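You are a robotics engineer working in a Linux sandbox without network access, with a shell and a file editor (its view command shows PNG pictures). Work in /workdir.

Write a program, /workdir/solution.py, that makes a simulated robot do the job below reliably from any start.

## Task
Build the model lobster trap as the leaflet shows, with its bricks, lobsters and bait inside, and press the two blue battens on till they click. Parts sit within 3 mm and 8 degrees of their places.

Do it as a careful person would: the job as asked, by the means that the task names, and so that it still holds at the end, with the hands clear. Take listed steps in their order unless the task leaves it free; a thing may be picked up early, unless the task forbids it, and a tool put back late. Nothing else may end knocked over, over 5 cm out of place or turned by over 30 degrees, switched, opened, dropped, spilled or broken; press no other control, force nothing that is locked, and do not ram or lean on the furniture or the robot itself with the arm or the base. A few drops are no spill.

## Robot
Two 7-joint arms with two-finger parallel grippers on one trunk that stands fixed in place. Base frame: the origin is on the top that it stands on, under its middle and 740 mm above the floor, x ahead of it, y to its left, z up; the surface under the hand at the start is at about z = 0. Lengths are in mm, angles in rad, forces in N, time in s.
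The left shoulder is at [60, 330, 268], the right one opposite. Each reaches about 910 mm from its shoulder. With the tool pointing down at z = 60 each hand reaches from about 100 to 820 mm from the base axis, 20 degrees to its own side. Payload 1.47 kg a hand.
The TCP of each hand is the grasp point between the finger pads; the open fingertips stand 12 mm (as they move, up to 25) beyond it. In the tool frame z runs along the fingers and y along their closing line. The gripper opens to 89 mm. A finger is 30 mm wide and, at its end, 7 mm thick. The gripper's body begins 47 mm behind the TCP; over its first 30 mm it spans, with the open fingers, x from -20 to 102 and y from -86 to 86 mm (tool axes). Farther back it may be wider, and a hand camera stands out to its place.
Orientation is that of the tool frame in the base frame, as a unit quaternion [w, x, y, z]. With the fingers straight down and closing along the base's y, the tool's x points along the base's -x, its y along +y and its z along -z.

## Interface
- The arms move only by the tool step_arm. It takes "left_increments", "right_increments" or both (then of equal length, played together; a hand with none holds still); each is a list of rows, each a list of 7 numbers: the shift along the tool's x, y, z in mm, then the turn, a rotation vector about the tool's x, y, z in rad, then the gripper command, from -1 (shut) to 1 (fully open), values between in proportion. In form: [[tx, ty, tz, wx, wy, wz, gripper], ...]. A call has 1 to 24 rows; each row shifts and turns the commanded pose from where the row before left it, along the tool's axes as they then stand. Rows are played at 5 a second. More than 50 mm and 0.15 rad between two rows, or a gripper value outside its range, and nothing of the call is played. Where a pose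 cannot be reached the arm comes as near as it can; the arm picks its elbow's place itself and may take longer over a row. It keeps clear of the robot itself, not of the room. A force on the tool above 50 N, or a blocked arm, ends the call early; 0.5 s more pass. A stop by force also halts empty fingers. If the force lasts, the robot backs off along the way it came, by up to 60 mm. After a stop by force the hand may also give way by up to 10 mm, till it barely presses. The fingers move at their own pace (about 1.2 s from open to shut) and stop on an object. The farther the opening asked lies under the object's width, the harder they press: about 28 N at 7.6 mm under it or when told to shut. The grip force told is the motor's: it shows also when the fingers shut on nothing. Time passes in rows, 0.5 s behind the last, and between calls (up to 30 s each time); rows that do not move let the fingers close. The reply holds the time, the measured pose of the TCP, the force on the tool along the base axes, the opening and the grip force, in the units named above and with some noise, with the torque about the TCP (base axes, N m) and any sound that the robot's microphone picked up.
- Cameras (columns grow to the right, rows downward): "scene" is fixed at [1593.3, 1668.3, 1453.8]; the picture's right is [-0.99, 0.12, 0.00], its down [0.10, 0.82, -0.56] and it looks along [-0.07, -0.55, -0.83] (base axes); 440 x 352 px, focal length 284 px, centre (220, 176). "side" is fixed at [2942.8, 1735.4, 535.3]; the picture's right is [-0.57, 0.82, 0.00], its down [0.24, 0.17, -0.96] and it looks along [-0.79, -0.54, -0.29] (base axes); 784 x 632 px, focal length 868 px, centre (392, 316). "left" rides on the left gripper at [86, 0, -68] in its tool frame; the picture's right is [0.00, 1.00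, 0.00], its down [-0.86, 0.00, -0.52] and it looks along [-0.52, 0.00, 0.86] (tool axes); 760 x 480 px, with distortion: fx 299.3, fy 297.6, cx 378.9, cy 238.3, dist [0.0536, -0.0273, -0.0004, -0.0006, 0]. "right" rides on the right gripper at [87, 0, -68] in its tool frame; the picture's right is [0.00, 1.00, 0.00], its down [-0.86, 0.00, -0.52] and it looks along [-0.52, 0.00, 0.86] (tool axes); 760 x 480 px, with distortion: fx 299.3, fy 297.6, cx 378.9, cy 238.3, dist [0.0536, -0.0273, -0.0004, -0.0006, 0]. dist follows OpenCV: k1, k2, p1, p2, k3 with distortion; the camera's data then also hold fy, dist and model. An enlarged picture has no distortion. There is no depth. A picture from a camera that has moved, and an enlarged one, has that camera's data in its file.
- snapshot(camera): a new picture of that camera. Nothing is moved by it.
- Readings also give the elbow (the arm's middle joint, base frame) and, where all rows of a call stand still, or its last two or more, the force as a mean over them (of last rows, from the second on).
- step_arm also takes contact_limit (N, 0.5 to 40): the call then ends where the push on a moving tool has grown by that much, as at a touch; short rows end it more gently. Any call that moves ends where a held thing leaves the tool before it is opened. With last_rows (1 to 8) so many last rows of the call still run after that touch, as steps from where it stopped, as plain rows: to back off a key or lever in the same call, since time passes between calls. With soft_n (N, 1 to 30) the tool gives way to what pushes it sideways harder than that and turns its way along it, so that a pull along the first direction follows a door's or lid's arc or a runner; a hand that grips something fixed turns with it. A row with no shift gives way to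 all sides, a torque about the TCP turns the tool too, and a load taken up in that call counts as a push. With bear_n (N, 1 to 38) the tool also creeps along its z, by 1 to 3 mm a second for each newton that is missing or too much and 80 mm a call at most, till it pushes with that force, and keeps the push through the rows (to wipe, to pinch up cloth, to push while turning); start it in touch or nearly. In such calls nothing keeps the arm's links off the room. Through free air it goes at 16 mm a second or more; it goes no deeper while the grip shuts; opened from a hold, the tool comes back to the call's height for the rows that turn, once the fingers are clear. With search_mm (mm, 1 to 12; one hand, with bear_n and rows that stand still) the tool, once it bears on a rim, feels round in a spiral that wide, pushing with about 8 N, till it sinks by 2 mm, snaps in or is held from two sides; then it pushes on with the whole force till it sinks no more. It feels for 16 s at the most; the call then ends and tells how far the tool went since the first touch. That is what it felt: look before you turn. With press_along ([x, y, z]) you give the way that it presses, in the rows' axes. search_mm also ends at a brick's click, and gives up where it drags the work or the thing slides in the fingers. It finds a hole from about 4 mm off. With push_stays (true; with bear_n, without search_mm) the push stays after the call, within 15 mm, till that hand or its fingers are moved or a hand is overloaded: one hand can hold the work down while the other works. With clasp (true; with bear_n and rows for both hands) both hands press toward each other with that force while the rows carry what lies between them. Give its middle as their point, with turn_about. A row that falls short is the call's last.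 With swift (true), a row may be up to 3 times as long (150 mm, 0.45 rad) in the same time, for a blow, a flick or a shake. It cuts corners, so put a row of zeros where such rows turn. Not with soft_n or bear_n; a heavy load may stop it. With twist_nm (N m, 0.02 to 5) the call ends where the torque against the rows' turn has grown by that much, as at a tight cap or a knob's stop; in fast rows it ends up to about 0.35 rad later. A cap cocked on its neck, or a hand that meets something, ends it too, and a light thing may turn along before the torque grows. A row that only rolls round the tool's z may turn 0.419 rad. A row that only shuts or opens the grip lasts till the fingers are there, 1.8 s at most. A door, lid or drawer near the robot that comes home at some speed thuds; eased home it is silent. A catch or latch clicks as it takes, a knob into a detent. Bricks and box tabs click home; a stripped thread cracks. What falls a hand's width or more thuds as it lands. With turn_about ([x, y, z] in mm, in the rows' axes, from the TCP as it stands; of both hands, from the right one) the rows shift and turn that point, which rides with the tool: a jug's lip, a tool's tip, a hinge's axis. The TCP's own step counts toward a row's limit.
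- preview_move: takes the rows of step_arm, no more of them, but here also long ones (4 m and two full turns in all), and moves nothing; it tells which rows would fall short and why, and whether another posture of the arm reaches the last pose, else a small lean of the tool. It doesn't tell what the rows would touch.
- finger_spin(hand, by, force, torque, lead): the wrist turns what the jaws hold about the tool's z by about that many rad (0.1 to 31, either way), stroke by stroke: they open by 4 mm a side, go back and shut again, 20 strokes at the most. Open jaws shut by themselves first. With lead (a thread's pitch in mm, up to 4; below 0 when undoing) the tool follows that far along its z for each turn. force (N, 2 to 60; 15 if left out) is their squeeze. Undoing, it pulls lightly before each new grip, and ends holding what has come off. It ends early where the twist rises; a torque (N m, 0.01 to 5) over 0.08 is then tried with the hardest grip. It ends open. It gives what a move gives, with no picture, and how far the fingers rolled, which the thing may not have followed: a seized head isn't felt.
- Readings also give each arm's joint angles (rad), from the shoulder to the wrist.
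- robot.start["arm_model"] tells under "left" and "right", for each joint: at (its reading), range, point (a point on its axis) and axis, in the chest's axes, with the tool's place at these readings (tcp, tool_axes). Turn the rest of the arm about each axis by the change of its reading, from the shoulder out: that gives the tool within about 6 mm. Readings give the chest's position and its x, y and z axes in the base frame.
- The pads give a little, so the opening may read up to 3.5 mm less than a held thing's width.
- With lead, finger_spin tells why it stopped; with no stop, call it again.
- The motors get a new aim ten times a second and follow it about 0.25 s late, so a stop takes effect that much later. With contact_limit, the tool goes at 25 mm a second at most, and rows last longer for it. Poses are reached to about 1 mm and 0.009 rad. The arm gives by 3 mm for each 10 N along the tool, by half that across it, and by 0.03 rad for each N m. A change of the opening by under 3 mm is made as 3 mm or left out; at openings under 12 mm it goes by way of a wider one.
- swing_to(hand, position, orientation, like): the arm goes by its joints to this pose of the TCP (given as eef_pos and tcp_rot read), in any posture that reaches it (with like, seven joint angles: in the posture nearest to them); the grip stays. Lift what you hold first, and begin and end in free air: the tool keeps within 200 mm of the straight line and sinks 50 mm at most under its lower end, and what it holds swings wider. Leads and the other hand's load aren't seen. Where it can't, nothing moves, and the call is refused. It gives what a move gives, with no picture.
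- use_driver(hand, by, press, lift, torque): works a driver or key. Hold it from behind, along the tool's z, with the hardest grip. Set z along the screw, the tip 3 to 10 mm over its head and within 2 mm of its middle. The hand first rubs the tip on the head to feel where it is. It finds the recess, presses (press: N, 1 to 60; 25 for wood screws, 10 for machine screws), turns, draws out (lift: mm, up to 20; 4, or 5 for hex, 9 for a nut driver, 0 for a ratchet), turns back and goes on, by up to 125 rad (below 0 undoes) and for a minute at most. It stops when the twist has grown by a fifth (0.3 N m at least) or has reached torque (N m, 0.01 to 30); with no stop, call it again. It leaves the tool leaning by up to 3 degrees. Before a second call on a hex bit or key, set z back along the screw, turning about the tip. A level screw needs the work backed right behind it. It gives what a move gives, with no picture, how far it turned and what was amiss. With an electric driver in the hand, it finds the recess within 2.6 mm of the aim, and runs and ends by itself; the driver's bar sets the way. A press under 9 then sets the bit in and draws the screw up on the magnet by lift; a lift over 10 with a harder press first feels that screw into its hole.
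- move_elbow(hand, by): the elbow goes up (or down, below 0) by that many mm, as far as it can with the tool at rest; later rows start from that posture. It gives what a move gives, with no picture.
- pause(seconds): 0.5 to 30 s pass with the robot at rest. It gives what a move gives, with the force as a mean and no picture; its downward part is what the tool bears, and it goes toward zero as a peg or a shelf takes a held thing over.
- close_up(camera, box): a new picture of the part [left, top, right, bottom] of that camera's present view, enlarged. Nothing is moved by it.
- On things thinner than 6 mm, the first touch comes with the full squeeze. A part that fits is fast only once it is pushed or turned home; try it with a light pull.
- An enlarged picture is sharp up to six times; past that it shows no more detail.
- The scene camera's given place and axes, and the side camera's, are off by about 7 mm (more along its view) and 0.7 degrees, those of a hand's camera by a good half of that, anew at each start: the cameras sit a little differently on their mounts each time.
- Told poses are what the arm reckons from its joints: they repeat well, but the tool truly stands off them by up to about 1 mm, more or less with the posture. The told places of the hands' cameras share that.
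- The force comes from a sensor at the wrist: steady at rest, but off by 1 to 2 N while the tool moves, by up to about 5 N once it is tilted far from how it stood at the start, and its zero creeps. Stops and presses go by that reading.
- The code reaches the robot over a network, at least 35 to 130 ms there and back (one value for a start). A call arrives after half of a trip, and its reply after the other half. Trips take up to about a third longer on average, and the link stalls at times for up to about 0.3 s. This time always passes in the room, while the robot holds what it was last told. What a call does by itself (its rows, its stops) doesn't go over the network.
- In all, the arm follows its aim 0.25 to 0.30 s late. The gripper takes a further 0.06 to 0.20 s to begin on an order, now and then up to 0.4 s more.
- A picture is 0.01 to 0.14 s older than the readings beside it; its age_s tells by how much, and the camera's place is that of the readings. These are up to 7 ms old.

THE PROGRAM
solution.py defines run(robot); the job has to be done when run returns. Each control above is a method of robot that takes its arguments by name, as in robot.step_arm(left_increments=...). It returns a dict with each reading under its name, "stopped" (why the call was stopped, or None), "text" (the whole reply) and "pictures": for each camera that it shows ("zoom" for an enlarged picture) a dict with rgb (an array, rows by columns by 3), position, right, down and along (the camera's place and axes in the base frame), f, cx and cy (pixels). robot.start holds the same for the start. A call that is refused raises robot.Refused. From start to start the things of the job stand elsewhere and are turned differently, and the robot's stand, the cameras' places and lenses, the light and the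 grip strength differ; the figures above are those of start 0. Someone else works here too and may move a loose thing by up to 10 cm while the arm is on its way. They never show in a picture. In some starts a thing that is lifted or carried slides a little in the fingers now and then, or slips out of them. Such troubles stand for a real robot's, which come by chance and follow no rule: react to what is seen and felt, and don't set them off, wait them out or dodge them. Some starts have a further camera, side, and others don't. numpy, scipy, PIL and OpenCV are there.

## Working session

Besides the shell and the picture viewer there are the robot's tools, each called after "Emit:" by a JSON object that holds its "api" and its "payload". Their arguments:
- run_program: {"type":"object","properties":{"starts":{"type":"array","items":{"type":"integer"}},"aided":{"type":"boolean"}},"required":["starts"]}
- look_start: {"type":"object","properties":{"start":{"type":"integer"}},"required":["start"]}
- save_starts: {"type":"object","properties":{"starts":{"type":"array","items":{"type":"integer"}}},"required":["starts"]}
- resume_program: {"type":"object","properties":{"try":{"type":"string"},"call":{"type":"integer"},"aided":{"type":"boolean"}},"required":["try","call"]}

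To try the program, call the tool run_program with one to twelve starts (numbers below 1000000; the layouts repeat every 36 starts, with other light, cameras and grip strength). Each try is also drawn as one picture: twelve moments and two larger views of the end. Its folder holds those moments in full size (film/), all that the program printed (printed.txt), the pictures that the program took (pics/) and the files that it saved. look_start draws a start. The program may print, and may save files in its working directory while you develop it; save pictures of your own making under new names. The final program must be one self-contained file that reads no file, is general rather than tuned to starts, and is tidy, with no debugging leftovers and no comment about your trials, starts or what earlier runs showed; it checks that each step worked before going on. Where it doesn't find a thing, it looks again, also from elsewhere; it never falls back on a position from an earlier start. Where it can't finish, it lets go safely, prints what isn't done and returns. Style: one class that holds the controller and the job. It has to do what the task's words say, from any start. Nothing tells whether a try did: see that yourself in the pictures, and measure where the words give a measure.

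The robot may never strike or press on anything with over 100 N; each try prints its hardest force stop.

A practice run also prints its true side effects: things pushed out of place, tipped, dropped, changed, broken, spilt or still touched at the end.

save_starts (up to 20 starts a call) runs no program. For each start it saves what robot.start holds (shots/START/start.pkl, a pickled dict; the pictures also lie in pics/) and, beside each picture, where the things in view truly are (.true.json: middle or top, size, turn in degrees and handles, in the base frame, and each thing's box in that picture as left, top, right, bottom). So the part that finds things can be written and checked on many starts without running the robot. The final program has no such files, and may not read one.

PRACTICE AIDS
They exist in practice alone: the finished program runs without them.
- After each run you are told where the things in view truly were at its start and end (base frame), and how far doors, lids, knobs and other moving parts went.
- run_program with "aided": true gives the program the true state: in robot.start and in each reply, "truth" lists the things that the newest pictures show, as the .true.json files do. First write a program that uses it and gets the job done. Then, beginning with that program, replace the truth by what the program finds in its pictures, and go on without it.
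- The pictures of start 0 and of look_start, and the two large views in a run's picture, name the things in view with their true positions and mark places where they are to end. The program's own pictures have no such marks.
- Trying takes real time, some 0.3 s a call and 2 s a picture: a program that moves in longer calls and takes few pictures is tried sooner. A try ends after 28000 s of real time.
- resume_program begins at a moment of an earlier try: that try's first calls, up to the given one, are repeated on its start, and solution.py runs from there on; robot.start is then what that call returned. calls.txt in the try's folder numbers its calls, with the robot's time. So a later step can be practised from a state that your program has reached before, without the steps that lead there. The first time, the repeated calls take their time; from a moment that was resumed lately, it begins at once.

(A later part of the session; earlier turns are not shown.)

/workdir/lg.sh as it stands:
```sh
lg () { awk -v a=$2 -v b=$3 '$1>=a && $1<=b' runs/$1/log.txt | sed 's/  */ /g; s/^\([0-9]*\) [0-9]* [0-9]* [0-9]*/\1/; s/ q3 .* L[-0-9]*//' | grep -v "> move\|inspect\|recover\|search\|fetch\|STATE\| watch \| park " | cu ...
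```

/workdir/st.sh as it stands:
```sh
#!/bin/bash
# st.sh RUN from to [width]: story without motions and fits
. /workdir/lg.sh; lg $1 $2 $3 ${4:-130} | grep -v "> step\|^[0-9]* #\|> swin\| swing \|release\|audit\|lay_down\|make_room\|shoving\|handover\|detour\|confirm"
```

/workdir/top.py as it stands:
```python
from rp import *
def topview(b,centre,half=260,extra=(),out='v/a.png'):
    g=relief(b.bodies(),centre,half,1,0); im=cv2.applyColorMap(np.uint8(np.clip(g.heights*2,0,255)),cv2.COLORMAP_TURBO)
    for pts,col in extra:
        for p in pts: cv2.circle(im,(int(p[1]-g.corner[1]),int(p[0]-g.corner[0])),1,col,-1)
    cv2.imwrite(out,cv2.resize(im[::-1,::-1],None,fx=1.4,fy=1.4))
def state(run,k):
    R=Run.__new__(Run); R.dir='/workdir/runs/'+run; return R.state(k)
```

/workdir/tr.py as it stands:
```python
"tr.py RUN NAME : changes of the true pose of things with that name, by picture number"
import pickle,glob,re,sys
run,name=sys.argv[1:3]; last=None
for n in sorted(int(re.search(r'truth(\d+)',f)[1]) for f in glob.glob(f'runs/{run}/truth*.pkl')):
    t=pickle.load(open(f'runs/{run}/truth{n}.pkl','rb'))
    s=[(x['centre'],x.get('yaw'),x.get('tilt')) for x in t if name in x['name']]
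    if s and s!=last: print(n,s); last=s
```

```bash
cd /workdir && awk '$1>=715 && $1<=742' runs/039_start309/log.txt | cut -c1-210; cat src/z_dev.py
```

```text
715 1634 265 2806   > step r 2  [664.1 -93.  148.4] e [-0.4 -0.3 -5.9] F [-0.9 -0.6  7.5] g 0.0 q3 -0.39 q7 1.60 L9 
716 1634 265 2813   > step r 2  [664.4 -93.1 148.3] e [-0.4 -0.8 -8.8] F [-1.2 -0.1 11. ] g 0.0 q3 -0.39 q7 1.60 L9 
717 1635 265 2819   > step r 2  [665.  -93.1 148.4] e [ -0.3  -1.8 -11.9] F [-1.8 -0.4 14.5] g 0.0 q3 -0.39 q7 1.60 L9 
718 1636 265 2826   > step r 2  [664.9 -93.1 148.3] e [ -0.4  -2.4 -14.8] F [-2.1 -0.8 17.9] g 0.0 q3 -0.39 q7 1.60 L10 
719 1638 265 2833   > step r 2  [665.1 -93.2 147.4] e [ -0.2  -3.2 -16.9] F [-2.6 -1.1 20.9] g 0.0 q3 -0.39 q7 1.60 L10 heard: snap
720 1639 265 2841   > step r 6  [664.3 -94.  157.8] e [ 0.6  0.9 -0.4] F [-0.4  0.2 -0.1] g 0.0 q3 -0.39 q7 1.61 L10 
721 1641 265 2842   > step r 4  [664.1 -94.1 164.2] e [0.7 1.2 0.1] F [-0.3 -0.2  0. ] g 0.0 q3 -0.39 q7 1.61 L11 
721 1641 265 2842  DONE batten
721 1641 265 2842  review [ 550.93 -115.78   23.  ]
721 1641 265 2842   inspect [ 550.93 -115.78   20.  ] 200 3
722 1644 265 2846    > step r 10  [ 567.3 -208.1  256.7] e [-0.4 -0.1  0.5] F [-0.3  0.3  0.4] g 88.3 q3 -0.53 q7 1.68 L41 
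724 1650 265 2852    > step r 23  [598.9 -33.5 257.2] e [1.1 0.4 0.3] F [-0.4 -0.2  0. ] g 88.3 q3 -0.14 q7 -0.64 L23 
726 1654 265 2856    > step r 15  [479.4 -55.1 257.2] e [-0.3  0.5  0.1] F [-0.5 -0.2  0.3] g 88.3 q3 0.04 q7 -1.97 L31 
727 1654 265 2857   #308 trap [209, 210, 211] sh 0.71 ti 0.93 n 877 d [ 0.37 -1.18 -0.2 ] deg [-0.02 -0.06  0.01]
727 1654 265 2857   #309 batten [209, 210, 211] sh 0.88 ti 0.77 n 382 d [ 0.74 -0.6   0.1 ] deg [ 0.62  0.   -0.01]
727 1654 266 2858   #310 batten [209, 210, 211] sh 0.79 ti 0.76 n 502 d [ 0.29 -0.53  0.09] deg [-0.03 -0.02 -0.07]
727 1654 266 2858   audit 
727 1654 266 2858  STATE 727 rss 554
727 1654 266 2858  search batten
727 1654 266 2858  fetch batten [115.   0. 112.]
727 1654 267 2860   plan none
727 1654 267 2860   make_room  [ 438.56 -139.36  112.  ]
727 1654 267 2860    HINDRANCES batten []
727 1654 267 2860    shoving 
727 1654 304 2918    shove left  5
728 1685 304 2940     > step l 1  [381.8 520.4 380.4] e [-1.4  1.2 -0.4] F [ 0.  -0.3  1.1] g 0.0 q3 -0.40 q7 2.22 L96 
729 1690 304 2947     > step l 24  [588.5 154.2 223.2] e [ -58.2   57.9 -141.1] F [ 0.1 -0.7  0.8] g 0.0 q3 -0.42 q7 -0.67 L89 
730 1693 304 2950     > step l 11  [663.6  20.6 166.8] e [0.4 0.7 0.2] F [ 0.  -0.9  0.8] g 0.0 q3 -0.14 q7 -1.82 L67 
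731 1698 304 2955     > step l 23 8 [663.9  21.3  54.4] e [ 0.6  0.4 -0.9] F [ 0.1 -1.   0.9] g 0.0 q3 -0.10 q7 -2.03 L55 
732 1701 304 2958     > step l 9 5 [663.4  21.7  33.6] e [-0.3  0.8 -0.6] F [-0.2 -0.7  1. ] g 0.0 q3 -0.08 q7 -2.06 L52 
733 1706 304 2974     > step l 24 5 [544.    5.6  33.9] e [  0.2 -43.7  -0.5] F [ 1.2 -0.5  0.9] g 0.0 q3 -0.01 q7 -2.28 L70 
734 1709 304 2995     > step l 9 5 [501.    1.   34.6] e [ 0.  -0.5 -1.7] F [2.3 1.  2.3] g 0.0 q3 0.04 q7 -2.37 L76 
735 1710 304 3000     > step l 2 8 [507.9   0.5  34.1] e [0.6 1.2 1.3] F [-0.1 -0.7  1. ] g 0.0 q3 0.03 q7 -2.35 L74 
736 1713 304 3004     > step l 12  [498.7  -4.6 149.2] e [-8.8 11.  15.9] F [ -5.1  -8.9 -24.1] g 0.0 q3 0.01 q7 -1.91 L89 
736 1713 304 3004    review [507.74 -15.39   6.05]
736 1713 304 3004     inspect [507.74 -15.39  20.  ] 200 3
736 1713 305 3004      park left False 
737 1716 305 3008       > step l 15  [510.9  11.1 277.5] e [-64.  -13.5  49.3] F [ 2.   2.8 -4.5] g 0.0 q3 -0.02 q7 -1.56 L97 stops so far: 1, the hardest at 166 N | stopped in row 12 (right hand): the force on
737 1716 305 3008       SETBACK the hand was stopped while it rose
737 1716 305 3008  recover
738 1717 305 3009   > step l 2  [511.2  10.9 277.6] e [ 0.2 -0.3  0.1] F [ 2.8  2.8 -3.8] g 0.0 q3 -0.02 q7 -1.57 L97 stops so far: 1, the hardest at 166 N
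739 1719 305 3011   > step r 2  [479.5 -59.6 256.9] e [-0.2  0.  -1.7] F [-3.1 -3.7  2.9] g 88.8 q3 0.04 q7 -1.99 L32 stops so far: 1, the hardest at 166 N
739 1719 305 3011   review [586.83  -5.04   6.05]
739 1719 305 3011    inspect [586.83  -5.04  20.  ] 200 3
739 1719 305 3011     park right False 
740 1723 305 3015      > step r 17  [ 380.9 -516.7  383. ] e [ 3.3  0.9 -3. ] F [-0.3 -0.1  0.1] g 88.8 q3 -0.41 q7 -1.94 L36 stops so far: 1, the hardest at 166 N
741 1724 305 3016      > move r 0 13.690455396490734 [ 380.9 -516.6  383. ] e [ 3.4  0.9 -3. ] F [-0.3 -0.1  0.3] g 88.8 q3 -0.41 q7 -1.94 L36 stops so far: 1, the hardest at 166 N
742 1728 305 3020     > step l 14  [511.6 -68.  258. ] e [ 4.1  0.1 -0.1] F [ 0.2 -0.5  1. ] g 88.8 q3 0.08 q7 -1.80 L79 stops so far: 1, the hardest at 166 N


# ---- dev tail
import pickle as _pk, time as _t, traceback as _tb, resource as _rs, os as _os
cv2.setNumThreads(1)
np.set_printoptions(precision=2, suppress=True, linewidth=200)
_L = open('log.txt', 'w'); _F = open('fits.pkl', 'wb'); _P = _pk.Pickler(_F); _S = Record(calls=0, pics=0, depth=0, t=0, T0=_t.time(), fits=0, quiet=0)
def _log(*a):
    print('%d %.0f %.0f %.0f' % (_S.calls + CALL0, _S.t, _t.process_time(), _t.time() - _S.T0), ' ' * _S.depth, *a, file=_L, flush=True)
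def _name(form):
    return next((n for n, k in KINDS.items() if k.shape is form), 'trap')
_fit = fit_pose
def fit_pose(form, start, views, others, sigma):
    f = _fit(form, start, views, others, sigma)
    if not _S.quiet:
        _P.dump((form, start, [(v.n, v.pose, v.cast) for v in views], list(others), sigma, f)); _F.flush()
        d = apply(f.pose, form.middle) - apply(start, form.middle)
        _log('#%d' % _S.fits, _name(form), [v.n for v in views], 'sh %.2f ti %.2f n %d' % (f.share, f.tint, f.count), 'd', d, 'deg', np.degrees(turn_vector(f.pose[:3, :3] @ start[:3, :3].T)))
        _S.fits += 1
    return f
def _finder(inner, label):
    def outer(sort, *a):
        _S.quiet += 1; r = inner(sort, *a); _S.quiet -= 1; views = a[-3]
        if r: _P.dump((sort.shape, r[0].pose, [(v.n, v.pose, v.cast) for v in views], list(a[-1]), a[-2], r[0])); _F.flush(); _S.fits += 1
        _log(label, '#%d' % (_S.fits - 1) if r else '', sort.name, [v.n for v in views], ' '.join('%.2f/%.2f%s' % (f.share, f.tint, apply(f.pose, sort.shape.middle).round()) for f in r[:STOCK.get(sort.name, 1) + 1]))
        return r
    return outer
locate, locate_fallen = _finder(locate, 'locate'), _finder(locate_fallen, 'fallen')
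_view_of = view_of
def view_of(picture, blockers):
    v = _view_of(picture, blockers); v.n = _S.pics; _S.pics += 1
    _P.dump(Record(n=v.n, picture={k: x for k, x in picture.items() if k != 'rgb'}, blockers=blockers)); _F.flush()
    return v
def _traced(name):
    inner = getattr(TrapBuilder, name)
    def outer(self, *a, **k):
        _log(name, *[x if isinstance(x, (str, int, float)) else getattr(x, 'name', None) or (x[:3, 3] if getattr(x, 'shape', 0) == (4, 4) else x if getattr(x, 'shape', 0) == (3,) else '') for x in a]); _S.depth += 1
        try:
            return inner(self, *a, **k)
        except Exception as e:
            if not getattr(e, 'told', 0): _log('SETBACK', e if isinstance(e, (Setback, DeadEnd)) else _tb.format_exc()); e.told = 1
            raise
        finally:
            _S.depth -= 1
    setattr(TrapBuilder, name, outer)
for _n in 'survey review search fetch pick hand_over handover detour insert lower press confirm watch park swing inspect release set_down recover stand_back audit clear_away lay_down make_room shove shoving'.split():
    _traced(_n)
class Dev(TrapBuilder):
    dropping = None
    def call(self, control, **a):
        class Spy:
            Refused = robot_.Refused
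            def __getattr__(_, name):
                def go(**a):
                    try: r = getattr(robot_, name)(**a)
                    except robot_.Refused: _S.calls += 1; raise
                    self.readings.update(r); self.told(name, a, r); return r
                return go
        self.robot = Spy()
        if _S.calls > LIMIT: _log('LIMIT'); raise KeyboardInterrupt
        return super().call(control, **a)
    def told(self, control, a, r):
        _S.calls += 1; _S.t = r.get('time_s', _S.t)
        extra = [l for l in r['text'].split('\n') if not l.startswith(('time_s', 'left_', 'right_', 'chest', 'left joints allow', 'right joints allow', 'hardest press'))]
        if control == 'close_up':
            if r.get('truth'): _pk.dump(r['truth'], open('truth%d.pkl' % _S.pics, 'wb'))
            if any(l.startswith('heard') for l in extra): _log('> look', extra)
        else:
            h = a.get('hand') or ('left' if 'left_increments' in a else 'right')
            _log('>', control[:4], h[0], len(a.get(h + '_increments', ())), a.get('contact_limit', a.get('by', '')), np.array(r[h + '_eef_pos']), 'e', twist_between(self.aim[h], self.tool(h))[:3].round(1), 'F', np.array(r[h + '_ft_force']), 'g', r[h + '_finger_gap'], 'q3 %.2f q7 %.2f' % tuple(self.joints(h)[[2, 6]]), 'L%.0f' % ball_gap(link_balls(self.arm[h], self.joints(h)[None])[:, 1:], self.tall())[0], ' | '.join(extra).replace('the force on the tool changed by as much as was asked; the commanded pose now lies on the row\'s line, as far along as the tool got', 'TOUCH')[:300])
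    def calibrate(self, views):
        _S.quiet += 1
        try: super().calibrate(views)
        finally: _S.quiet -= 1
        _log('mount', *[m * (1, 1, 1, 1e3, 1e3, 1e3) for m in self.mount.values()], middle_of(self.floor), *self.cast.values())
    def choose(self, sort, goal):
        r = super().choose(sort, goal)
        if not r: _log('plan none'); return r
        thing, plans, final = r
        for p in plans: _log('plan', p.hand, round(p.cost, 2), p.width, p.opening, middle_of(thing), 'z', p.tool[:3, 2], 'to', apply(p.goal, sort.shape.middle), 'z', (p.goal @ p.hold)[:3, 2], final)
        return thing, plans, final
    def insert(self):
        if DROP and DROP[0].isdigit(): DROP[:] = np.random.default_rng(int(abs(self.floor.pose[0, 3]) * 1000)).choice(PARTS[1:], int(DROP[0]), replace=False).tolist(); _log('TO DROP', DROP)
        if self.load.thing.sort.name in DROP:
            DROP.remove(self.load.thing.sort.name); self.dropping = np.random.default_rng(int(abs(self.floor.pose[0, 3]) * 100) + len(DROP)).uniform(0.2, 0.8)
        return super().insert()
    def lower(self, goal, feel_round):
        return super().lower(shifted(goal, turn(Z * _S.calls) @ X * OFFSET * 0 + turn(Z * len(self.built())) @ X * OFFSET), feel_round)
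    def play(self, hand, path, **options):
        if self.dropping and self.carries(hand):
            k = int(self.dropping * len(path)) + 1; self.dropping = None; _log('FORCED DROP')
            super().play(hand, path[:k], **options); self.set_fingers(hand, self.load.width + 8); self.set_fingers(hand, 0)
        return super().play(hand, path, **options)
    def state(self):
        return dict(things=[(t.sort.name, t.pose, t.seat, t.stray, t.sort is SIDED_BATTEN) for t in self.things], mount=self.mount, aim=self.aim, opening=self.opening, bare=np.packbits(self.bare_table), bshape=self.bare_table.shape, table=self.table, cast=self.cast,
                    lens={h: {k: (v if k != 'rgb' else v.shape) for k, v in l.items()} for h, l in self.lens.items()}, arm=self.arm, readings={k: v for k, v in self.readings.items() if k.startswith(('left_', 'right_'))})
    def survey(self):
        if STATE is None: super().survey()
    def hindrances(self, thing, *a):
        r = super().hindrances(thing, *a)
        _log('HINDRANCES', thing.sort.name, r and [(e.sort.name, middle_of(e)) for e in r])
        return r
    def way_out(self, thing, plan):
        r = super().way_out(thing, plan)
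        if r.any(): _log('WAYOUT', r)
        return r
    def secure(self, thing, seat):
        super().secure(thing, seat); _log('DONE', thing.sort.name)
    def advance(self):
        if not self.load: _pk.dump(self.state(), open('state%d.pkl' % (_S.calls + CALL0), 'wb')); _log('STATE', _S.calls + CALL0, 'rss', _rs.getrusage(0).ru_maxrss >> 10)
        if UNTIL in [sort.name for sort, _ in self.open_seats()[:1]]: raise KeyboardInterrupt
        super().advance()
def run(robot):
    global robot_, CALL0
    robot_ = robot
    if STATE is None: b = Dev(robot)
    else:
        CALL0, s = min([(k, _pk.loads(__import__('base64').b64decode(v))) for k, v in STATE.items()], key=lambda e: sum(np.abs(np.subtract(e[1]['readings'][h + '_eef_pos'], robot.start[h + '_eef_pos'])).sum() for h in HANDS)); b = Dev.__new__(Dev)
        b.readings, b.arm, b.mount, b.aim, b.opening, b.load = dict(robot.start), s['arm'], s['mount'], s['aim'], s['opening'], None
        b.lens = {h: dict(l, rgb=np.zeros(l['rgb'], np.uint8)) for h, l in s['lens'].items()}
        b.bare_table = np.unpackbits(s['bare'])[:np.prod(s['bshape'])].reshape(s['bshape']) > 0
        b.table, b.cast, b.focus, b.shunned, b.clicked, b.jostled = s['table'], s['cast'], MEETING, [], False, False
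        b.things = [Record(sort=SIDED_BATTEN if t[4:] == (True,) else KINDS[t[0]], pose=t[1], seat=None if t[2] is None else min(KINDS[t[0]].seats, key=lambda e: np.linalg.norm((e - t[2])[:2, 3])), stray=t[3:4] == (True,)) for t in s['things']]; b.floor = next(t for t in b.things if t.sort.name == 'floor')
        b.pushed = np.zeros(3); b.assembly = joined([(t.sort.shape, invert(b.floor.pose) @ t.pose) for t in b.built()])
    try: b.build()
    except KeyboardInterrupt: pass
    except Exception: _log(_tb.format_exc()); print(_tb.format_exc()[-600:])
    _log('END rss', _rs.getrusage(0).ru_maxrss >> 10)
```

```bash
cd /workdir && for r in 292 293 296 273; do echo == $r; grep -n "FORCED DROP\|TO DROP" runs/039_start$r/log.txt | head -3 | cut -c1-150; python tr.py 039_start$r "toy lobster" | head -30 | cut -c1-170; done
```

```text
== 292
85:58 182 70 467  TO DROP ['side panel', 'brick', 'batten', 'end frame', 'lobster']
123:78 218 72 514   FORCED DROP
0 [([635.0, 290.0, 21.0], 90.0, 0), ([635.0, 400.0, 21.0], 90.0, 0)]
28 [([612.0, 209.0, 16.0], 85.0, 162), ([635.0, 400.0, 21.0], 90.0, 0)]
33 [([609.0, 162.0, 12.0], 65.0, 178), ([635.0, 400.0, 21.0], 90.0, 0)]
38 [([609.0, 162.0, 12.0], 65.0, 178), ([542.0, 135.0, 152.0], 94.0, 1)]
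40 [([609.0, 162.0, 12.0], 65.0, 178), ([542.0, 135.0, 31.0], 95.0, 3)]
42 [([609.0, 162.0, 12.0], 65.0, 178), ([543.0, 134.0, 19.0], 95.0, 0)]
47 [([618.0, 173.0, 12.0], 80.0, 180), ([543.0, 134.0, 19.0], 95.0, 0)]
53 [([650.0, 179.0, 12.0], 95.0, 180), ([543.0, 134.0, 19.0], 95.0, 0)]
59 [([636.0, 168.0, 12.0], 121.0, 180), ([543.0, 134.0, 19.0], 95.0, 0)]
65 [([652.0, 168.0, 12.0], 95.0, 180), ([543.0, 134.0, 19.0], 95.0, 0)]
71 [([663.0, 145.0, 12.0], 70.0, 180), ([543.0, 134.0, 19.0], 95.0, 0)]
77 [([657.0, 130.0, 12.0], 69.0, 180), ([543.0, 134.0, 19.0], 95.0, 0)]
83 [([651.0, 113.0, 12.0], 66.0, 180), ([543.0, 134.0, 19.0], 95.0, 0)]
89 [([644.0, 97.0, 12.0], 67.0, 180), ([543.0, 134.0, 19.0], 95.0, 0)]
95 [([637.0, 81.0, 12.0], 66.0, 180), ([543.0, 134.0, 19.0], 95.0, 0)]
101 [([630.0, 64.0, 12.0], 67.0, 180), ([543.0, 134.0, 19.0], 95.0, 0)]
107 [([622.0, 48.0, 12.0], 66.0, 180), ([543.0, 134.0, 19.0], 95.0, 0)]
113 [([627.0, 40.0, 12.0], 46.0, 180), ([543.0, 134.0, 19.0], 95.0, 0)]
119 [([634.0, 23.0, 12.0], 25.0, 180), ([543.0, 134.0, 19.0], 95.0, 0)]
125 [([646.0, -9.0, 12.0], 0.0, 180), ([543.0, 134.0, 19.0], 95.0, 0)]
131 [([659.0, -37.0, 12.0], 14.0, 180), ([543.0, 134.0, 19.0], 95.0, 0)]
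137 [([672.0, -72.0, 12.0], 17.0, 180), ([543.0, 134.0, 19.0], 95.0, 0)]
143 [([648.0, -84.0, 12.0], 21.0, 180), ([543.0, 134.0, 19.0], 95.0, 0)]
149 [([663.0, -90.0, 12.0], 30.0, 180), ([543.0, 134.0, 19.0], 95.0, 0)]
155 [([643.0, -85.0, 12.0], 43.0, 180), ([543.0, 134.0, 19.0], 95.0, 0)]
161 [([662.0, -93.0, 12.0], 25.0, 180), ([543.0, 134.0, 19.0], 95.0, 0)]
167 [([636.0, -90.0, 12.0], 31.0, 180), ([543.0, 134.0, 19.0], 95.0, 0)]
173 [([656.0, -101.0, 12.0], 10.0, 180), ([543.0, 134.0, 19.0], 95.0, 0)]
179 [([649.0, -85.0, 13.0], 17.0, 142), ([543.0, 134.0, 19.0], 95.0, 0)]
187 [([649.0, -85.0, 13.0], 18.0, 142), ([543.0, 134.0, 19.0], 95.0, 0)]
== 293
81:57 175 63 424  TO DROP ['end frame', 'brick', 'net frame', 'lath', 'lobster']
123:81 228 66 495   FORCED DROP
0 [([635.0, 240.0, 21.0], 90.0, 0), ([635.0, 350.0, 21.0], 90.0, 0)]
28 [([635.0, 240.0, 21.0], 91.0, 0), ([639.0, 319.0, 30.0], 120.0, 41)]
33 [([635.0, 240.0, 21.0], 91.0, 0), ([458.0, 544.0, 12.0], 13.0, 180)]
41 [([563.0, 81.0, 152.0], 86.0, 0), ([458.0, 544.0, 12.0], 13.0, 180)]
43 [([565.0, 80.0, 35.0], 86.0, 1), ([458.0, 544.0, 12.0], 13.0, 180)]
45 [([565.0, 81.0, 19.0], 86.0, 0), ([458.0, 544.0, 12.0], 13.0, 180)]
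47 [([565.0, 81.0, 19.0], 86.0, 0), ([426.0, 537.0, 12.0], 13.0, 180)]
53 [([565.0, 81.0, 19.0], 86.0, 0), ([394.0, 529.0, 12.0], 13.0, 180)]
59 [([565.0, 81.0, 19.0], 86.0, 0), ([362.0, 522.0, 12.0], 13.0, 180)]
65 [([565.0, 81.0, 19.0], 86.0, 0), ([330.0, 515.0, 12.0], 13.0, 180)]
71 [([565.0, 81.0, 19.0], 86.0, 0), ([298.0, 507.0, 12.0], 13.0, 180)]
77 [([565.0, 81.0, 19.0], 86.0, 0), ([271.0, 489.0, 12.0], 17.0, 180)]
83 [([565.0, 81.0, 19.0], 86.0, 0), ([254.0, 487.0, 12.0], 4.0, 180)]
89 [([565.0, 81.0, 19.0], 86.0, 0), ([221.0, 484.0, 12.0], 5.0, 180)]
95 [([565.0, 81.0, 19.0], 86.0, 0), ([193.0, 468.0, 12.0], 11.0, 180)]
101 [([565.0, 81.0, 19.0], 86.0, 0), ([188.0, 463.0, 12.0], -6.0, 180)]
107 [([565.0, 81.0, 19.0], 86.0, 0), ([181.0, 460.0, 12.0], -25.0, 180)]
113 [([565.0, 81.0, 19.0], 86.0, 0), ([179.0, 458.0, 12.0], -27.0, 180)]
119 [([565.0, 81.0, 19.0], 86.0, 0), ([154.0, 464.0, 12.0], -48.0, 180)]
125 [([565.0, 81.0, 19.0], 86.0, 0), ([153.0, 454.0, 12.0], -47.0, 180)]
137 [([565.0, 81.0, 19.0], 86.0, 0), ([139.0, 446.0, 12.0], -66.0, 180)]
143 [([565.0, 81.0, 19.0], 86.0, 0), ([144.0, 435.0, 12.0], -33.0, 180)]
149 [([565.0, 81.0, 19.0], 86.0, 0), ([131.0, 426.0, 12.0], -56.0, 180)]
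155 [([565.0, 81.0, 19.0], 86.0, 0), ([150.0, 402.0, 12.0], -65.0, 180)]
161 [([565.0, 81.0, 19.0], 86.0, 0), ([135.0, 418.0, 12.0], -98.0, 180)]
167 [([565.0, 81.0, 19.0], 86.0, 0), ([133.0, 397.0, 12.0], -86.0, 180)]
173 [([565.0, 81.0, 19.0], 86.0, 0), ([140.0, 391.0, 12.0], -93.0, 180)]
179 [([565.0, 81.0, 19.0], 86.0, 0), ([134.0, 397.0, 12.0], -88.0, 180)]
185 [([565.0, 81.0, 19.0], 86.0, 0), ([140.0, 393.0, 12.0], -97.0, 180)]
191 [([565.0, 81.0, 19.0], 86.0, 0), ([146.0, 371.0, 12.0], -94.0, 180)]
== 296
80:56 177 62 462  TO DROP ['lobster', 'batten', 'brick', 'buoy', 'net frame']
119:77 212 64 512   FORCED DROP
0 [([635.0, 90.0, 21.0], 90.0, 0), ([635.0, 200.0, 21.0], 90.0, 0)]
28 [([474.0, -39.0, 18.0], 149.0, 41), ([635.0, 200.0, 21.0], 90.0, 0)]
33 [([501.0, 4.0, 13.0], 149.0, 142), ([635.0, 200.0, 21.0], 90.0, 0)]
38 [([501.0, 4.0, 13.0], 149.0, 142), ([465.0, -69.0, 154.0], 157.0, 0)]
40 [([501.0, 4.0, 13.0], 149.0, 142), ([465.0, -69.0, 36.0], 157.0, 1)]
42 [([501.0, 4.0, 13.0], 149.0, 142), ([466.0, -68.0, 19.0], 157.0, 0)]
47 [([470.0, 14.0, 13.0], 146.0, 142), ([466.0, -68.0, 19.0], 157.0, 0)]
53 [([489.0, 10.0, 13.0], 140.0, 142), ([466.0, -68.0, 19.0], 157.0, 0)]
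59 [([500.0, 10.0, 13.0], 141.0, 142), ([466.0, -68.0, 19.0], 157.0, 0)]
65 [([505.0, 9.0, 13.0], 139.0, 142), ([466.0, -68.0, 19.0], 157.0, 0)]
71 [([485.0, 5.0, 13.0], 137.0, 142), ([466.0, -68.0, 19.0], 157.0, 0)]
77 [([498.0, 5.0, 13.0], 142.0, 142), ([466.0, -68.0, 19.0], 157.0, 0)]
83 [([508.0, 6.0, 13.0], 142.0, 142), ([466.0, -68.0, 19.0], 157.0, 0)]
89 [([489.0, 4.0, 13.0], 130.0, 142), ([466.0, -68.0, 19.0], 157.0, 0)]
95 [([521.0, -5.0, 13.0], 139.0, 142), ([466.0, -68.0, 19.0], 157.0, 0)]
101 [([534.0, -4.0, 13.0], 141.0, 142), ([466.0, -68.0, 19.0], 157.0, 0)]
107 [([548.0, -3.0, 13.0], 140.0, 142), ([466.0, -68.0, 19.0], 157.0, 0)]
113 [([525.0, -6.0, 13.0], 123.0, 142), ([466.0, -68.0, 19.0], 157.0, 0)]
119 [([530.0, -7.0, 13.0], 119.0, 142), ([466.0, -68.0, 19.0], 157.0, 0)]
125 [([546.0, -10.0, 13.0], 124.0, 142), ([466.0, -68.0, 19.0], 157.0, 0)]
131 [([569.0, -2.0, 15.0], 105.0, 164), ([466.0, -68.0, 19.0], 157.0, 0)]
137 [([581.0, 0.0, 16.0], 90.0, 164), ([466.0, -68.0, 19.0], 157.0, 0)]
145 [([431.0, 383.0, 12.0], -177.0, 180), ([466.0, -68.0, 19.0], 157.0, 0)]
148 [([438.0, 403.0, 12.0], 158.0, 180), ([466.0, -68.0, 19.0], 157.0, 0)]
154 [([408.0, 414.0, 12.0], 156.0, 180), ([466.0, -68.0, 19.0], 157.0, 0)]
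160 [([379.0, 423.0, 12.0], 142.0, 180), ([466.0, -68.0, 19.0], 157.0, 0)]
166 [([368.0, 421.0, 12.0], 105.0, 180), ([466.0, -68.0, 19.0], 157.0, 0)]
172 [([354.0, 415.0, 12.0], 118.0, 180), ([466.0, -68.0, 19.0], 157.0, 0)]
178 [([345.0, 401.0, 12.0], 142.0, 180), ([466.0, -68.0, 19.0], 157.0, 0)]
184 [([331.0, 401.0, 12.0], 113.0, 180), ([466.0, -68.0, 19.0], 157.0, 0)]
== 273
80:56 183 64 468  TO DROP ['end frame', 'buoy', 'side panel', 'lobster', 'net frame']
119:77 222 67 520   FORCED DROP
338:205 482 87 873   FORCED DROP
0 [([635.0, 90.0, 21.0], 90.0, 0), ([635.0, 200.0, 21.0], 90.0, 0)]
28 [([635.0, 90.0, 21.0], 90.0, 0), ([556.0, 7.0, 17.0], -55.0, 13)]
33 [([635.0, 90.0, 21.0], 90.0, 0), ([487.0, -87.0, 152.0], -167.0, 1)]
35 [([635.0, 90.0, 21.0], 90.0, 0), ([488.0, -88.0, 37.0], -167.0, 2)]
36 [([635.0, 90.0, 21.0], 90.0, 0), ([488.0, -88.0, 38.0], -167.0, 2)]
37 [([635.0, 90.0, 21.0], 90.0, 0), ([489.0, -89.0, 36.0], -168.0, 0)]
39 [([635.0, 90.0, 21.0], 90.0, 0), ([488.0, -89.0, 19.0], -168.0, 0)]
46 [([505.0, -159.0, 153.0], -167.0, 1), ([488.0, -89.0, 19.0], -168.0, 0)]
48 [([505.0, -158.0, 36.0], -167.0, 0), ([488.0, -89.0, 19.0], -168.0, 0)]
50 [([504.0, -159.0, 19.0], -168.0, 0), ([488.0, -89.0, 19.0], -168.0, 0)]
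70 [([504.0, -159.0, 19.0], -168.0, 0), ([485.0, -84.0, 25.0], -165.0, 28)]
75 [([504.0, -159.0, 19.0], -168.0, 0), ([487.0, -83.0, 23.0], -171.0, 41)]
96 [([504.0, -159.0, 19.0], -168.0, 0), ([487.0, -82.0, 23.0], -171.0, 41)]
104 [([504.0, -159.0, 19.0], -168.0, 0), ([488.0, -89.0, 153.0], -168.0, 2)]
106 [([504.0, -159.0, 19.0], -168.0, 0), ([486.0, -89.0, 35.0], -168.0, 2)]
108 [([504.0, -159.0, 19.0], -168.0, 0), ([488.0, -88.0, 19.0], -168.0, 0)]
```

```bash
cd /workdir && ./st.sh 039_start292 70 260 190 | head -70
```

```text
70 DONE bead
70 plan left 0.19 21 31 [634.9 291.28 20.59] z [ 0. 0. -1.] to [542.72 135.28 17.85] z [-0. 0. -1.] True
70 pick True
78 insert
78 FORCED DROP
81 SETBACK the lobster slipped out of the fingers
83 review [579.9 190.4 175.7]
89 locate #44 lobster [28, 29, 30] 0.72/1.00[612. 209. 17.]
89 plan left 3.41 43 53 [611.93 209.45 17.4 ] z [-0.07 -0.65 -0.76] to [420. 582.5 48.07] z [ 0.53 -0.53 -0.66] False
89 pick False
98 SETBACK the hand was stopped while it rose
99 SETBACK the lobster slipped out of the fingers
101 review [615.8 250.8 52.9]
107 locate #54 lobster [33, 34, 35] 0.72/1.00[609. 162. 13.]
107 plan left 0.19 21 31 [634.92 401.3 20.56] z [ 0. -0. -1.] to [542.64 135.35 17.85] z [-0. 0. -1.] True
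107 pick True
116 insert
125 lower [543.46 127.28 45.19] False
131 DONE lobster
131 review [511.37 76.54 23. ]
137 plan none
137 HINDRANCES lobster []
137 shove left 5
144 review [623.83 176.11 13.24]
150 review [511.52 76.43 23. ]
156 plan none
156 HINDRANCES lobster []
156 shove left 5
163 review [637.61 177.3 13.15]
169 locate #82 lobster [53, 54, 55] 0.74/1.00[650. 179. 13.]
169 review [511.57 76.53 23. ]
175 plan none
175 HINDRANCES lobster []
175 shove left 5
183 review [632.72 169.14 12.74]
189 locate #92 lobster [59, 60, 61] 0.69/1.00[636. 169. 13.]
189 review [511.54 76.45 23. ]
195 plan none
195 HINDRANCES lobster []
195 shove left 5
202 review [655.98 170.29 12.72]
208 locate #99 lobster [65, 66, 67] 0.73/1.00[652. 169. 14.]
208 review [511.48 76.56 23. ]
214 plan none
214 HINDRANCES lobster []
214 shove left 5
222 review [666.88 154.93 12.81]
229 locate #108 lobster [71, 72, 73] 0.74/1.00[663. 146. 13.]
229 locate #109 brick [71, 72, 73] 0.97/1.00[618. 281. 26.]
229 review [511.53 76.45 23. ]
235 plan none
235 HINDRANCES lobster []
235 shove left 5
242 review [656.49 127.6 12.38]
252 review [511.43 76.25 23. ]
258 plan none
258 HINDRANCES lobster []
258 shove left 5
```

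```bash
cd /workdir && grep -n "FORCED DROP\|TO DROP" runs/039_start275/log.txt | cut -c1-150; python tr.py 039_start275 "end frame" | head -30 | cut -c1-170; echo; grep -n "FORCED DROP\|TO DROP" runs/039_start301/log.txt | cut -c1-150; python tr.py 039_start301 "buoy" | head -30 | cut -c1-170; cat tr.py
```

```text
92:64 189 71 476  TO DROP ['brick', 'net frame', 'lobster', 'side panel', 'end frame']
138:90 244 74 539   FORCED DROP
264:162 397 86 732   FORCED DROP
428:260 620 106 1054   FORCED DROP
574:347 815 138 1379   FORCED DROP
0 [([262.0, 71.0, 61.0], 135.0, 0), ([198.0, 134.0, 61.0], 135.0, 0)]
108 [([1175.0, 407.0, -732.0], 77.0, 90), ([198.0, 134.0, 61.0], 135.0, 0)]

79:55 174 68 492  TO DROP ['net frame', 'batten', 'lobster', 'brick', 'buoy']
118:76 213 71 541   FORCED DROP
242:147 359 82 710   FORCED DROP
515:305 662 112 1189   FORCED DROP
934:563 1286 270 2314   FORCED DROP
0 [([619.0, 472.0, 33.0], 20.0, 90)]
198 [([817.0, 390.0, -725.0], 56.0, 90)]
"tr.py RUN NAME : changes of the true pose of things with that name, by picture number"
import pickle,glob,re,sys
run,name=sys.argv[1:3]; last=None
for n in sorted(int(re.search(r'truth(\d+)',f)[1]) for f in glob.glob(f'runs/{run}/truth*.pkl')):
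    t=pickle.load(open(f'runs/{run}/truth{n}.pkl','rb'))
    s=[(x['centre'],x.get('yaw'),x.get('tilt')) for x in t if name in x['name']]
    if s and s!=last: print(n,s); last=s
```

```bash
cd /workdir && awk '$1>=336 && $1<=352' runs/039_start275/log.txt | cut -c1-230; echo; awk '$1>=560 && $1<=568' runs/039_start301/log.txt | cut -c1-230
```

```text
337 792 136 1349   #155 trap [105] sh 0.80 ti 0.93 n 859 d [ 2.11 -0.79  0.09] deg [-0.01  0.06  0.1 ]
337 792 136 1349   #156 trap [104] sh 0.81 ti 0.90 n 1031 d [-1.69  0.64 -0.83] deg [ 0.    0.03 -0.15]
337 792 136 1350   #157 side panel [104, 105] sh 0.93 ti 1.00 n 1669 d [-0.04  0.34  0.18] deg [ 0.01 -0.13  0.04]
337 792 136 1350  DONE side panel
337 792 136 1350  STATE 337 rss 511
337 792 136 1350  search end frame
337 792 136 1350  fetch end frame [-115.    0.   20.]
337 792 137 1351   plan left 0.19 16 26 [261.36  70.79  60.22] z [ 0. -0. -1.] to [533.84  96.08  63.  ] z [ 0. -0. -1.] True
337 792 137 1351   pick   True
338 798 138 1356    > step l 13  [262.   71.6 153. ] e [ 1.1  0.  -0.5] F [0.1 0.1 0.1] g 25.5 q3 -0.58 q7 1.94 L223 
339 799 138 1356    > move l 0 18.688127683931953 [261.6  71.6 152.8] e [ 0.8 -0.3 -0.3] F [-0.1  0.1  0.1] g 25.5 q3 -0.50 q7 1.90 L223 
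339 799 138 1356    watch right end frame [533.84  96.08  20.  ] [-0.    0.   88.99]
340 806 138 1363     > step r 24  [504.6 -68.  214.2] e [-0.2  0.3  0.4] F [ 0.  -0.5  0.2] g 88.9 q3 -0.18 q7 1.97 L62 
341 806 138 1364    #158 end frame [106] sh 0.89 ti 0.99 n 312 d [ 0.69 -0.48  0.  ] deg [0.05 0.04 0.1 ]
342 806 138 1365    > step l 1 8 [261.6  70.1 150.5] e [-0.4 -0.1 -0.3] F [-0.3  0.6  0.1] g 25.5 q3 -0.50 q7 1.90 L220 
343 806 138 1366    #159 end frame [107] sh 0.89 ti 0.96 n 312 d [ 0.25 -0.03  0.  ] deg [ 0.01  0.   -0.02]
344 808 138 1367    > step l 2 8 [262.2  69.8 143.5] e [-0.4  0.3  0.7] F [-0.1  0.1  0. ] g 25.5 q3 -0.51 q7 1.89 L217 
345 810 138 1370    > step l 11 8 [262.8  70.5 107.2] e [ 0.5  0.2 -1. ] F [-0.1  0.2  0.2] g 25.5 q3 -0.53 q7 1.88 L204 
346 812 138 1374    > step l 1  [262.7  70.5 107.1] e [ 0.5  0.1 -0.9] F [-0.2  0.2  0.3] g 16.1 q3 -0.52 q7 1.88 L204 
347 815 138 1379    > step l 12  [261.8  70.5 241.7] e [-0.2 -0.5 -0.7] F [ 0.   0.2 -0.6] g 16.1 q3 -0.42 q7 1.91 L264 
347 815 138 1379  insert
347 815 138 1379   FORCED DROP
348 818 138 1383   > step l 11  [485.6  90.8 240.2] e [1.4 0.1 0.9] F [ 0.4  0.2 -0.7] g 16.1 q3 -1.07 q7 0.01 L401 
349 819 138 1386   > step l 1  [484.5  91.3 240.6] e [0.2 0.1 0.5] F [0.  0.2 0.1] g 23.4 q3 -1.07 q7 0.02 L401 
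350 820 138 1389   > step l 1  [484.5  91.3 240.5] e [0.2 0.1 0.6] F [-0.1  0.  -0.1] g 0.0 q3 -1.07 q7 0.02 L401 heard: thud, thud, thud
350 820 138 1389   SETBACK the end frame slipped out of the fingers
350 820 138 1389  recover
351 821 138 1391   > step l 2  [484.5  91.3 240.5] e [0. 0. 0.] F [-0.1  0.   0.1] g 0.0 q3 -1.07 q7 0.02 L401 
352 822 138 1392   > step r 2  [504.6 -67.9 214.2] e [-0.1  0.   0. ] F [-0.1 -0.3  0.1] g 88.9 q3 -0.17 q7 1.97 L62 
352 822 138 1392   review [484.5  91.3 240.5]
352 822 138 1392    inspect [484.5  91.3  20. ] 200 3

560 1279 270 2302    > step l 2 8 [619.2 472.   78.5] e [ 0.2 -0.2 -0.4] F [0.6 0.1 0.2] g 39.9 q3 0.29 q7 -0.77 L53 
561 1282 270 2305    > step l 10 8 [618.8 472.4  46.4] e [-0.2  0.  -0.2] F [ 0.3 -0.1 -0.1] g 39.9 q3 0.27 q7 -0.73 L52 
562 1284 270 2308    > step l 1  [618.8 472.5  47.4] e [-1.  -0.  -0.8] F [ 0.5 -0.1  1.9] g 29.7 q3 0.27 q7 -0.73 L52 
563 1286 270 2314    > step l 12  [618.7 472.5 169.1] e [-0.7  0.1 -0.5] F [ 0.6 -0.1 -0.2] g 29.7 q3 0.29 q7 -0.88 L53 
563 1286 270 2314  insert
563 1286 270 2314   FORCED DROP
564 1289 270 2319   > step l 11  [561.3 294.9 176.4] e [-0.1  0.1 -0. ] F [ 1.1  0.2 -0.1] g 29.7 q3 0.31 q7 0.59 L46 
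565 1291 270 2322   > step l 1  [561.5 294.9 176.5] e [ 0.1 -0.  -0.1] F [0.9 0.  0. ] g 37.5 q3 0.31 q7 0.59 L46 heard: thud, thud
566 1292 270 2324   > step l 1  [561.5 294.8 176.5] e [ 0.1  0.  -0.2] F [ 0.8  0.  -0.1] g 0.0 q3 0.31 q7 0.59 L46 heard: thud, thud, thud
566 1292 270 2324   SETBACK the buoy slipped out of the fingers
566 1292 270 2324  recover
567 1297 270 2329   > step l 21 8 [551.1 226.6 251.2] e [-0.1  0.4 -1.7] F [0.8 0.2 0.1] g 0.0 q3 0.35 q7 0.56 L44 
568 1298 270 2330   > step l 2  [551.2 226.9 251.1] e [ 0.1  0.2 -1.4] F [0.8 0.3 0.1] g 0.0 q3 0.35 q7 0.56 L44 
```

```bash
cd /workdir && grep -n "FORCED DROP\|TO DROP" runs/039_start294/log.txt | cut -c1-150; python tr.py 039_start294 "net" | head -30 | cut -c1-170; ./st.sh 039_start294 300 700 170 | tail -60;  echo; grep -n "FORCED DROP\|TO DROP" runs/039_start305/log.txt | cut -c1-150; python tr.py 039_start305 "lath" | tail -4 | cut -c1-220
```

```text
81:57 173 66 489  TO DROP ['brick', 'lobster', 'net frame', 'batten', 'side panel']
122:80 217 68 545   FORCED DROP
275:169 412 89 824   FORCED DROP
396:238 556 103 1035   FORCED DROP
628:375 835 138 1484   FORCED DROP
0 [([435.0, 310.0, 53.0], 90.0, 0)]
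126 [([369.0, 285.0, 35.0], 0.0, 119)]
378 SETBACK the net frame slipped out of the fingers
380 review [477.6 223.3 241.7]
386 locate #190 net frame [126, 127, 128] 0.37/0.94[517. 122. 53.]
386 fallen #191 net frame [126, 127, 128] 0.78/0.99[370. 286. 34.]
386 plan none
386 HINDRANCES net frame []
386 shove left 14
393 review [468.23 148.99 28.41]
401 review [562.31 14.6 23. ]
409 plan none
409 HINDRANCES net frame []
409 HINDRANCES net frame None
409 SETBACK the fingers can't get at the net frame or its seat
411 review [369.92 285.39 34.1 ]
419 plan none
419 HINDRANCES net frame []
419 HINDRANCES net frame None
419 SETBACK the fingers can't get at the net frame or its seat
421 review [369.89 285.32 34.05]
427 plan none
427 HINDRANCES net frame []
427 HINDRANCES net frame None
427 SETBACK the fingers can't get at the net frame or its seat
429 review [369.89 285.21 34.04]
435 plan none
435 HINDRANCES net frame []
435 HINDRANCES net frame None
435 SETBACK the fingers can't get at the net frame or its seat
437 review [369.82 285.32 34.12]
443 plan none
443 HINDRANCES net frame []
443 HINDRANCES net frame None
443 SETBACK the fingers can't get at the net frame or its seat
445 review [369.82 285.31 34.3 ]
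451 plan none
451 HINDRANCES net frame []
451 HINDRANCES net frame None
451 SETBACK the fingers can't get at the net frame or its seat
453 review [369.73 285.11 34.29]
459 plan none
459 HINDRANCES net frame []
459 HINDRANCES net frame None
459 SETBACK the fingers can't get at the net frame or its seat
461 review [369.67 285.3 34.17]
467 plan none
467 HINDRANCES net frame []
467 HINDRANCES net frame None
467 SETBACK the fingers can't get at the net frame or its seat
469 review [369.79 285.21 33.77]
475 plan none
475 HINDRANCES net frame []
475 HINDRANCES net frame None
475 SETBACK the fingers can't get at the net frame or its seat
477 review [369.72 285.19 34.19]
483 plan none
483 HINDRANCES net frame []
483 HINDRANCES net frame None
483 SETBACK the fingers can't get at the net frame or its seat
483 stand_back
487 END rss 545

86:60 182 65 490  TO DROP ['lath', 'net frame', 'buoy', 'batten', 'brick']
261:170 438 78 853   FORCED DROP
628:390 906 121 1580   FORCED DROP
728:447 1029 132 1778   FORCED DROP
0 [([627.0, -216.0, 30.0], 91.0, 0), ([581.0, -217.0, 30.0], 91.0, 0), ([535.0, -218.0, 30.0], 91.0, 0), ([489.0, -218.0, 30.0], 91.0, 0)]
123 [([627.0, -216.0, 30.0], 91.0, 0), ([581.0, -217.0, 30.0], 91.0, 0), ([535.0, -218.0, 30.0], 91.0, 0), ([550.0, -34.0, 123.0], 90.0, 8)]
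```

```bash
cd /workdir && cat rp.py | head -40; cat t63.py; cat t_fetch.py; ls runs/039_start294/pics | sed -n '250,256p'; ./st.sh 039_start305 445 480 200 | head -30
```

```text
"offline access to a run: R=Run('010_start0'); R.view(n); R.fits[k]; R.show(k)"
import sys,pickle,json,glob,time
exec(''.join(open('/workdir/src/'+f+'.py').read() for f in 'a_geom b_parts c_arm d_sight e_plan f_job'.split()))
np.set_printoptions(precision=2,suppress=True,linewidth=170); cv2.setNumThreads(1)
class Run:
    def __init__(s,name):
        s.dir='/workdir/runs/'+name; s.files=sorted(glob.glob('/workdir/keep/'+name+'/*_zoom.png') or glob.glob(s.dir+'/pics/*_zoom.png'),key=lambda f:int(f.split('/')[-1].split('_')[0])); s.meta={}; s.fits=[]; s.poses={}
        U=pickle.Unpickler(open(s.dir+'/fits.pkl','rb'))
        try:
            while 1:
                r=U.load()
                if isinstance(r,tuple): s.fits.append(r); s.poses.update({x[0]:x[1] for x in r[2] if x[0] not in s.poses})
                else: s.meta[r.n]=r
        except (EOFError,pickle.UnpicklingError): pass
        s.files=s.files[len(s.files)-len(s.meta):]
    def view(s,n,where=None,cast=(0,0)):
        m=s.meta[n]; rgb=cv2.imread(s.files[n])[:,:,::-1].copy(); v=view_of(dict(m.picture,rgb=rgb),m.blockers); v.rgb=rgb; v.n=n; v.cast=cast
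        v.hand=min(zip(HANDS,m.blockers),key=lambda b:np.linalg.norm((b[1][1]@CAMERA-v.told)[:3,3]))[0]
        v.pose=where if where is not None else s.poses.get(n,v.told); return v
    def state(s,k=None):
        fs=sorted(glob.glob(s.dir+'/state*.pkl'),key=lambda f:int(f.split('state')[-1][:-4])); d=pickle.load(open(fs[0] if k is None else s.dir+'/state%d.pkl'%k,'rb'))
        b=TrapBuilder.__new__(TrapBuilder); b.arm,b.mount,b.aim,b.opening,b.load=d['arm'],d['mount'],d['aim'],d['opening'],None
        b.bare_table=np.unpackbits(d['bare'])[:np.prod(d['bshape'])].reshape(d['bshape'])>0
        b.table=d.get('table'); b.pushed=np.zeros(3)
        b.focus,b.shunned,b.clicked,b.jostled=MEETING,[],False,False; b.readings=d.get('readings') or fake_readings(b)
        b.things=[Record(sort=SIDED_BATTEN if t[4:]==(True,) else KINDS[t[0]],pose=t[1],seat=None if t[2] is None else min(KINDS[t[0]].seats,key=lambda e:np.linalg.norm((e-t[2])[:2,3])),stray=t[3:4]==(True,)) for t in d['things']]; b.floor=next(t for t in b.things if t.sort.name=='floor')
        b.assembly=joined([(t.sort.shape,invert(b.floor.pose)@t.pose) for t in b.built()]); return b
    def args(s,k):
        form,start,vs,others,sigma,f=s.fits[k]; return form,start,[s.view(*x) for x in vs],others,sigma
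    def show(s,*ks):
        ims=[]
        for k in ks:
            form,start,vs,others,sigma=s.args(k); ims+=[draw(v,[(form,s.fits[k][5].pose)],others) for v in vs]
        montage(ims)
def fake_readings(b):
    r={}
    for h in HANDS:
        x,y,z,w=Rotation.from_matrix(b.aim[h][:3,:3]).as_quat()
        r.update({h+'_tcp_rot':[w,x,y,z],h+'_eef_pos':b.aim[h][:3,3],h+'_joint angles':postures(b.arm[h],b.aim[h][None])[0][0],h+'_finger_gap':b.opening[h]})
    return r
from top import *
ims=[]
for run,k in zip(sys.argv[1::2],sys.argv[2::2]):
    b=state(run,int(k)); sort,seat=b.open_seats()[0]; t=b.loose(sort.name)[0]; print(t.stray,middle_of(t),t.pose[:3,:3].T)
    topview(b,middle_of(t),extra=[(apply(t.pose,t.sort.skin),(255,255,255))]); ims.append(cv2.imread('v/a.png'))
montage(ims)
"t_fetch.py RUN k...: what fetch would do"
from rp import *
def rel(b,p): return apply(invert(b.floor.pose),p).round()
def dry(b,tag=''):
    out=[]
    def pick(thing,plan,w):
        close=any(b.in_trap(p,15) for p in apply(thing.pose,thinned(thing.sort.skin,100)))
        out.append('pick %s@%s %s c%.2f w%d tilt%.0f close%d out%s'%(thing.sort.name,rel(b,middle_of(thing)),plan.hand,plan.cost,plan.width,np.degrees(np.arccos(-plan.tool[2,2])),close,b.way_out(thing,plan).round() if close else '')); b.load=Record(thing=thing,hand=plan.hand)
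    b.pick=pick; b.hand_over=lambda a,c: out.append('over %.2f'%c.cost); b.set_down=lambda g: out.append('down %s z%s'%(g[:3,3].round(),g[:3,2])); b.review=lambda *a:0
    b.shove=lambda h,p,f: out.append('shove%d %s %s z%s y%s by %s lead %.0f'%(f,h,rel(b,p.tool[:3,3]+p.tool[:3,2]*24),p.tool[:3,2],p.tool[:3,1],(p.shift@b.floor.pose[:3,:3]).round(),p.lead)) or p.shift
    sort,seat=b.open_seats()[0]; t0=time.process_time()
    if b.missing(sort.name): print(tag,sort.name,'missing'); return
    try: b.fetch(sort,seat)
    except Setback as e: out.append('SETBACK %s'%e)
    print(tag,sort.name,'%.1fs'%(time.process_time()-t0),*out,sep=' | ',flush=True)
    if 'shove14' in out[-1]: dry(b,'then')
if __name__=='__main__':
    R=Run.__new__(Run); R.dir='/workdir/runs/'+sys.argv[1]
    ks=list(map(int,sys.argv[2:])) or sorted(int(f.split('state')[-1][:-4]) for f in glob.glob(R.dir+'/state*.pkl'))
    for k in ks: dry(R.state(k),k)
405_zoom.png
406_zoom.json
406_zoom.png
411_zoom.json
411_zoom.png
412_zoom.json
412_zoom.png
447 insert
447 FORCED DROP
450 SETBACK the lath slipped out of the fingers
452 review [550. -33.9 166. ]
459 locate #187 lath [123, 124, 125] 0.43/1.00[ 534. -118. 30.] 0.25/0.99[ 734. -103. 30.] 0.21/0.98[580. -88. 30.]
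459 fallen #188 lath [123, 124, 125] 0.25/1.00[550. -15. 119.]
459 review [ 534. -118.14 29.96] 183.07136760416046 4 0.7749999999999999
467 locate #194 lath [126, 127, 128, 129] 0.14/0.99[ 729. -203. 30.]
467 fallen #195 lath [126, 127, 128, 129] 0.15/1.00[551. -76. 127.]
467 review [ 560. -150. 0.]
473 locate #201 lath [130, 131, 132] 0.19/0.76[579. -93. 30.] 0.17/0.83[586. -17. 30.]
473 fallen #202 lath [130, 131, 132] 0.25/0.89[569. -57. 97.]
473 review [560. 150. 0.]
```

```bash
cd /workdir && python rp.py 039_start294 v 132 133 134 135 && cp v/a.png v/b.png && python rp.py 039_start305 v 123 124 125 130; ls runs/039_start294/state*
```

```text
runs/039_start294/state119.pkl
runs/039_start294/state140.pkl
runs/039_start294/state161.pkl
runs/039_start294/state180.pkl
runs/039_start294/state207.pkl
runs/039_start294/state228.pkl
runs/039_start294/state249.pkl
runs/039_start294/state295.pkl
runs/039_start294/state325.pkl
runs/039_start294/state346.pkl
runs/039_start294/state367.pkl
runs/039_start294/state386.pkl
runs/039_start294/state409.pkl
runs/039_start294/state419.pkl
runs/039_start294/state427.pkl
runs/039_start294/state435.pkl
runs/039_start294/state443.pkl
runs/039_start294/state451.pkl
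runs/039_start294/state459.pkl
runs/039_start294/state46.pkl
runs/039_start294/state467.pkl
runs/039_start294/state475.pkl
runs/039_start294/state483.pkl
runs/039_start294/state69.pkl
runs/039_start294/state91.pkl
```

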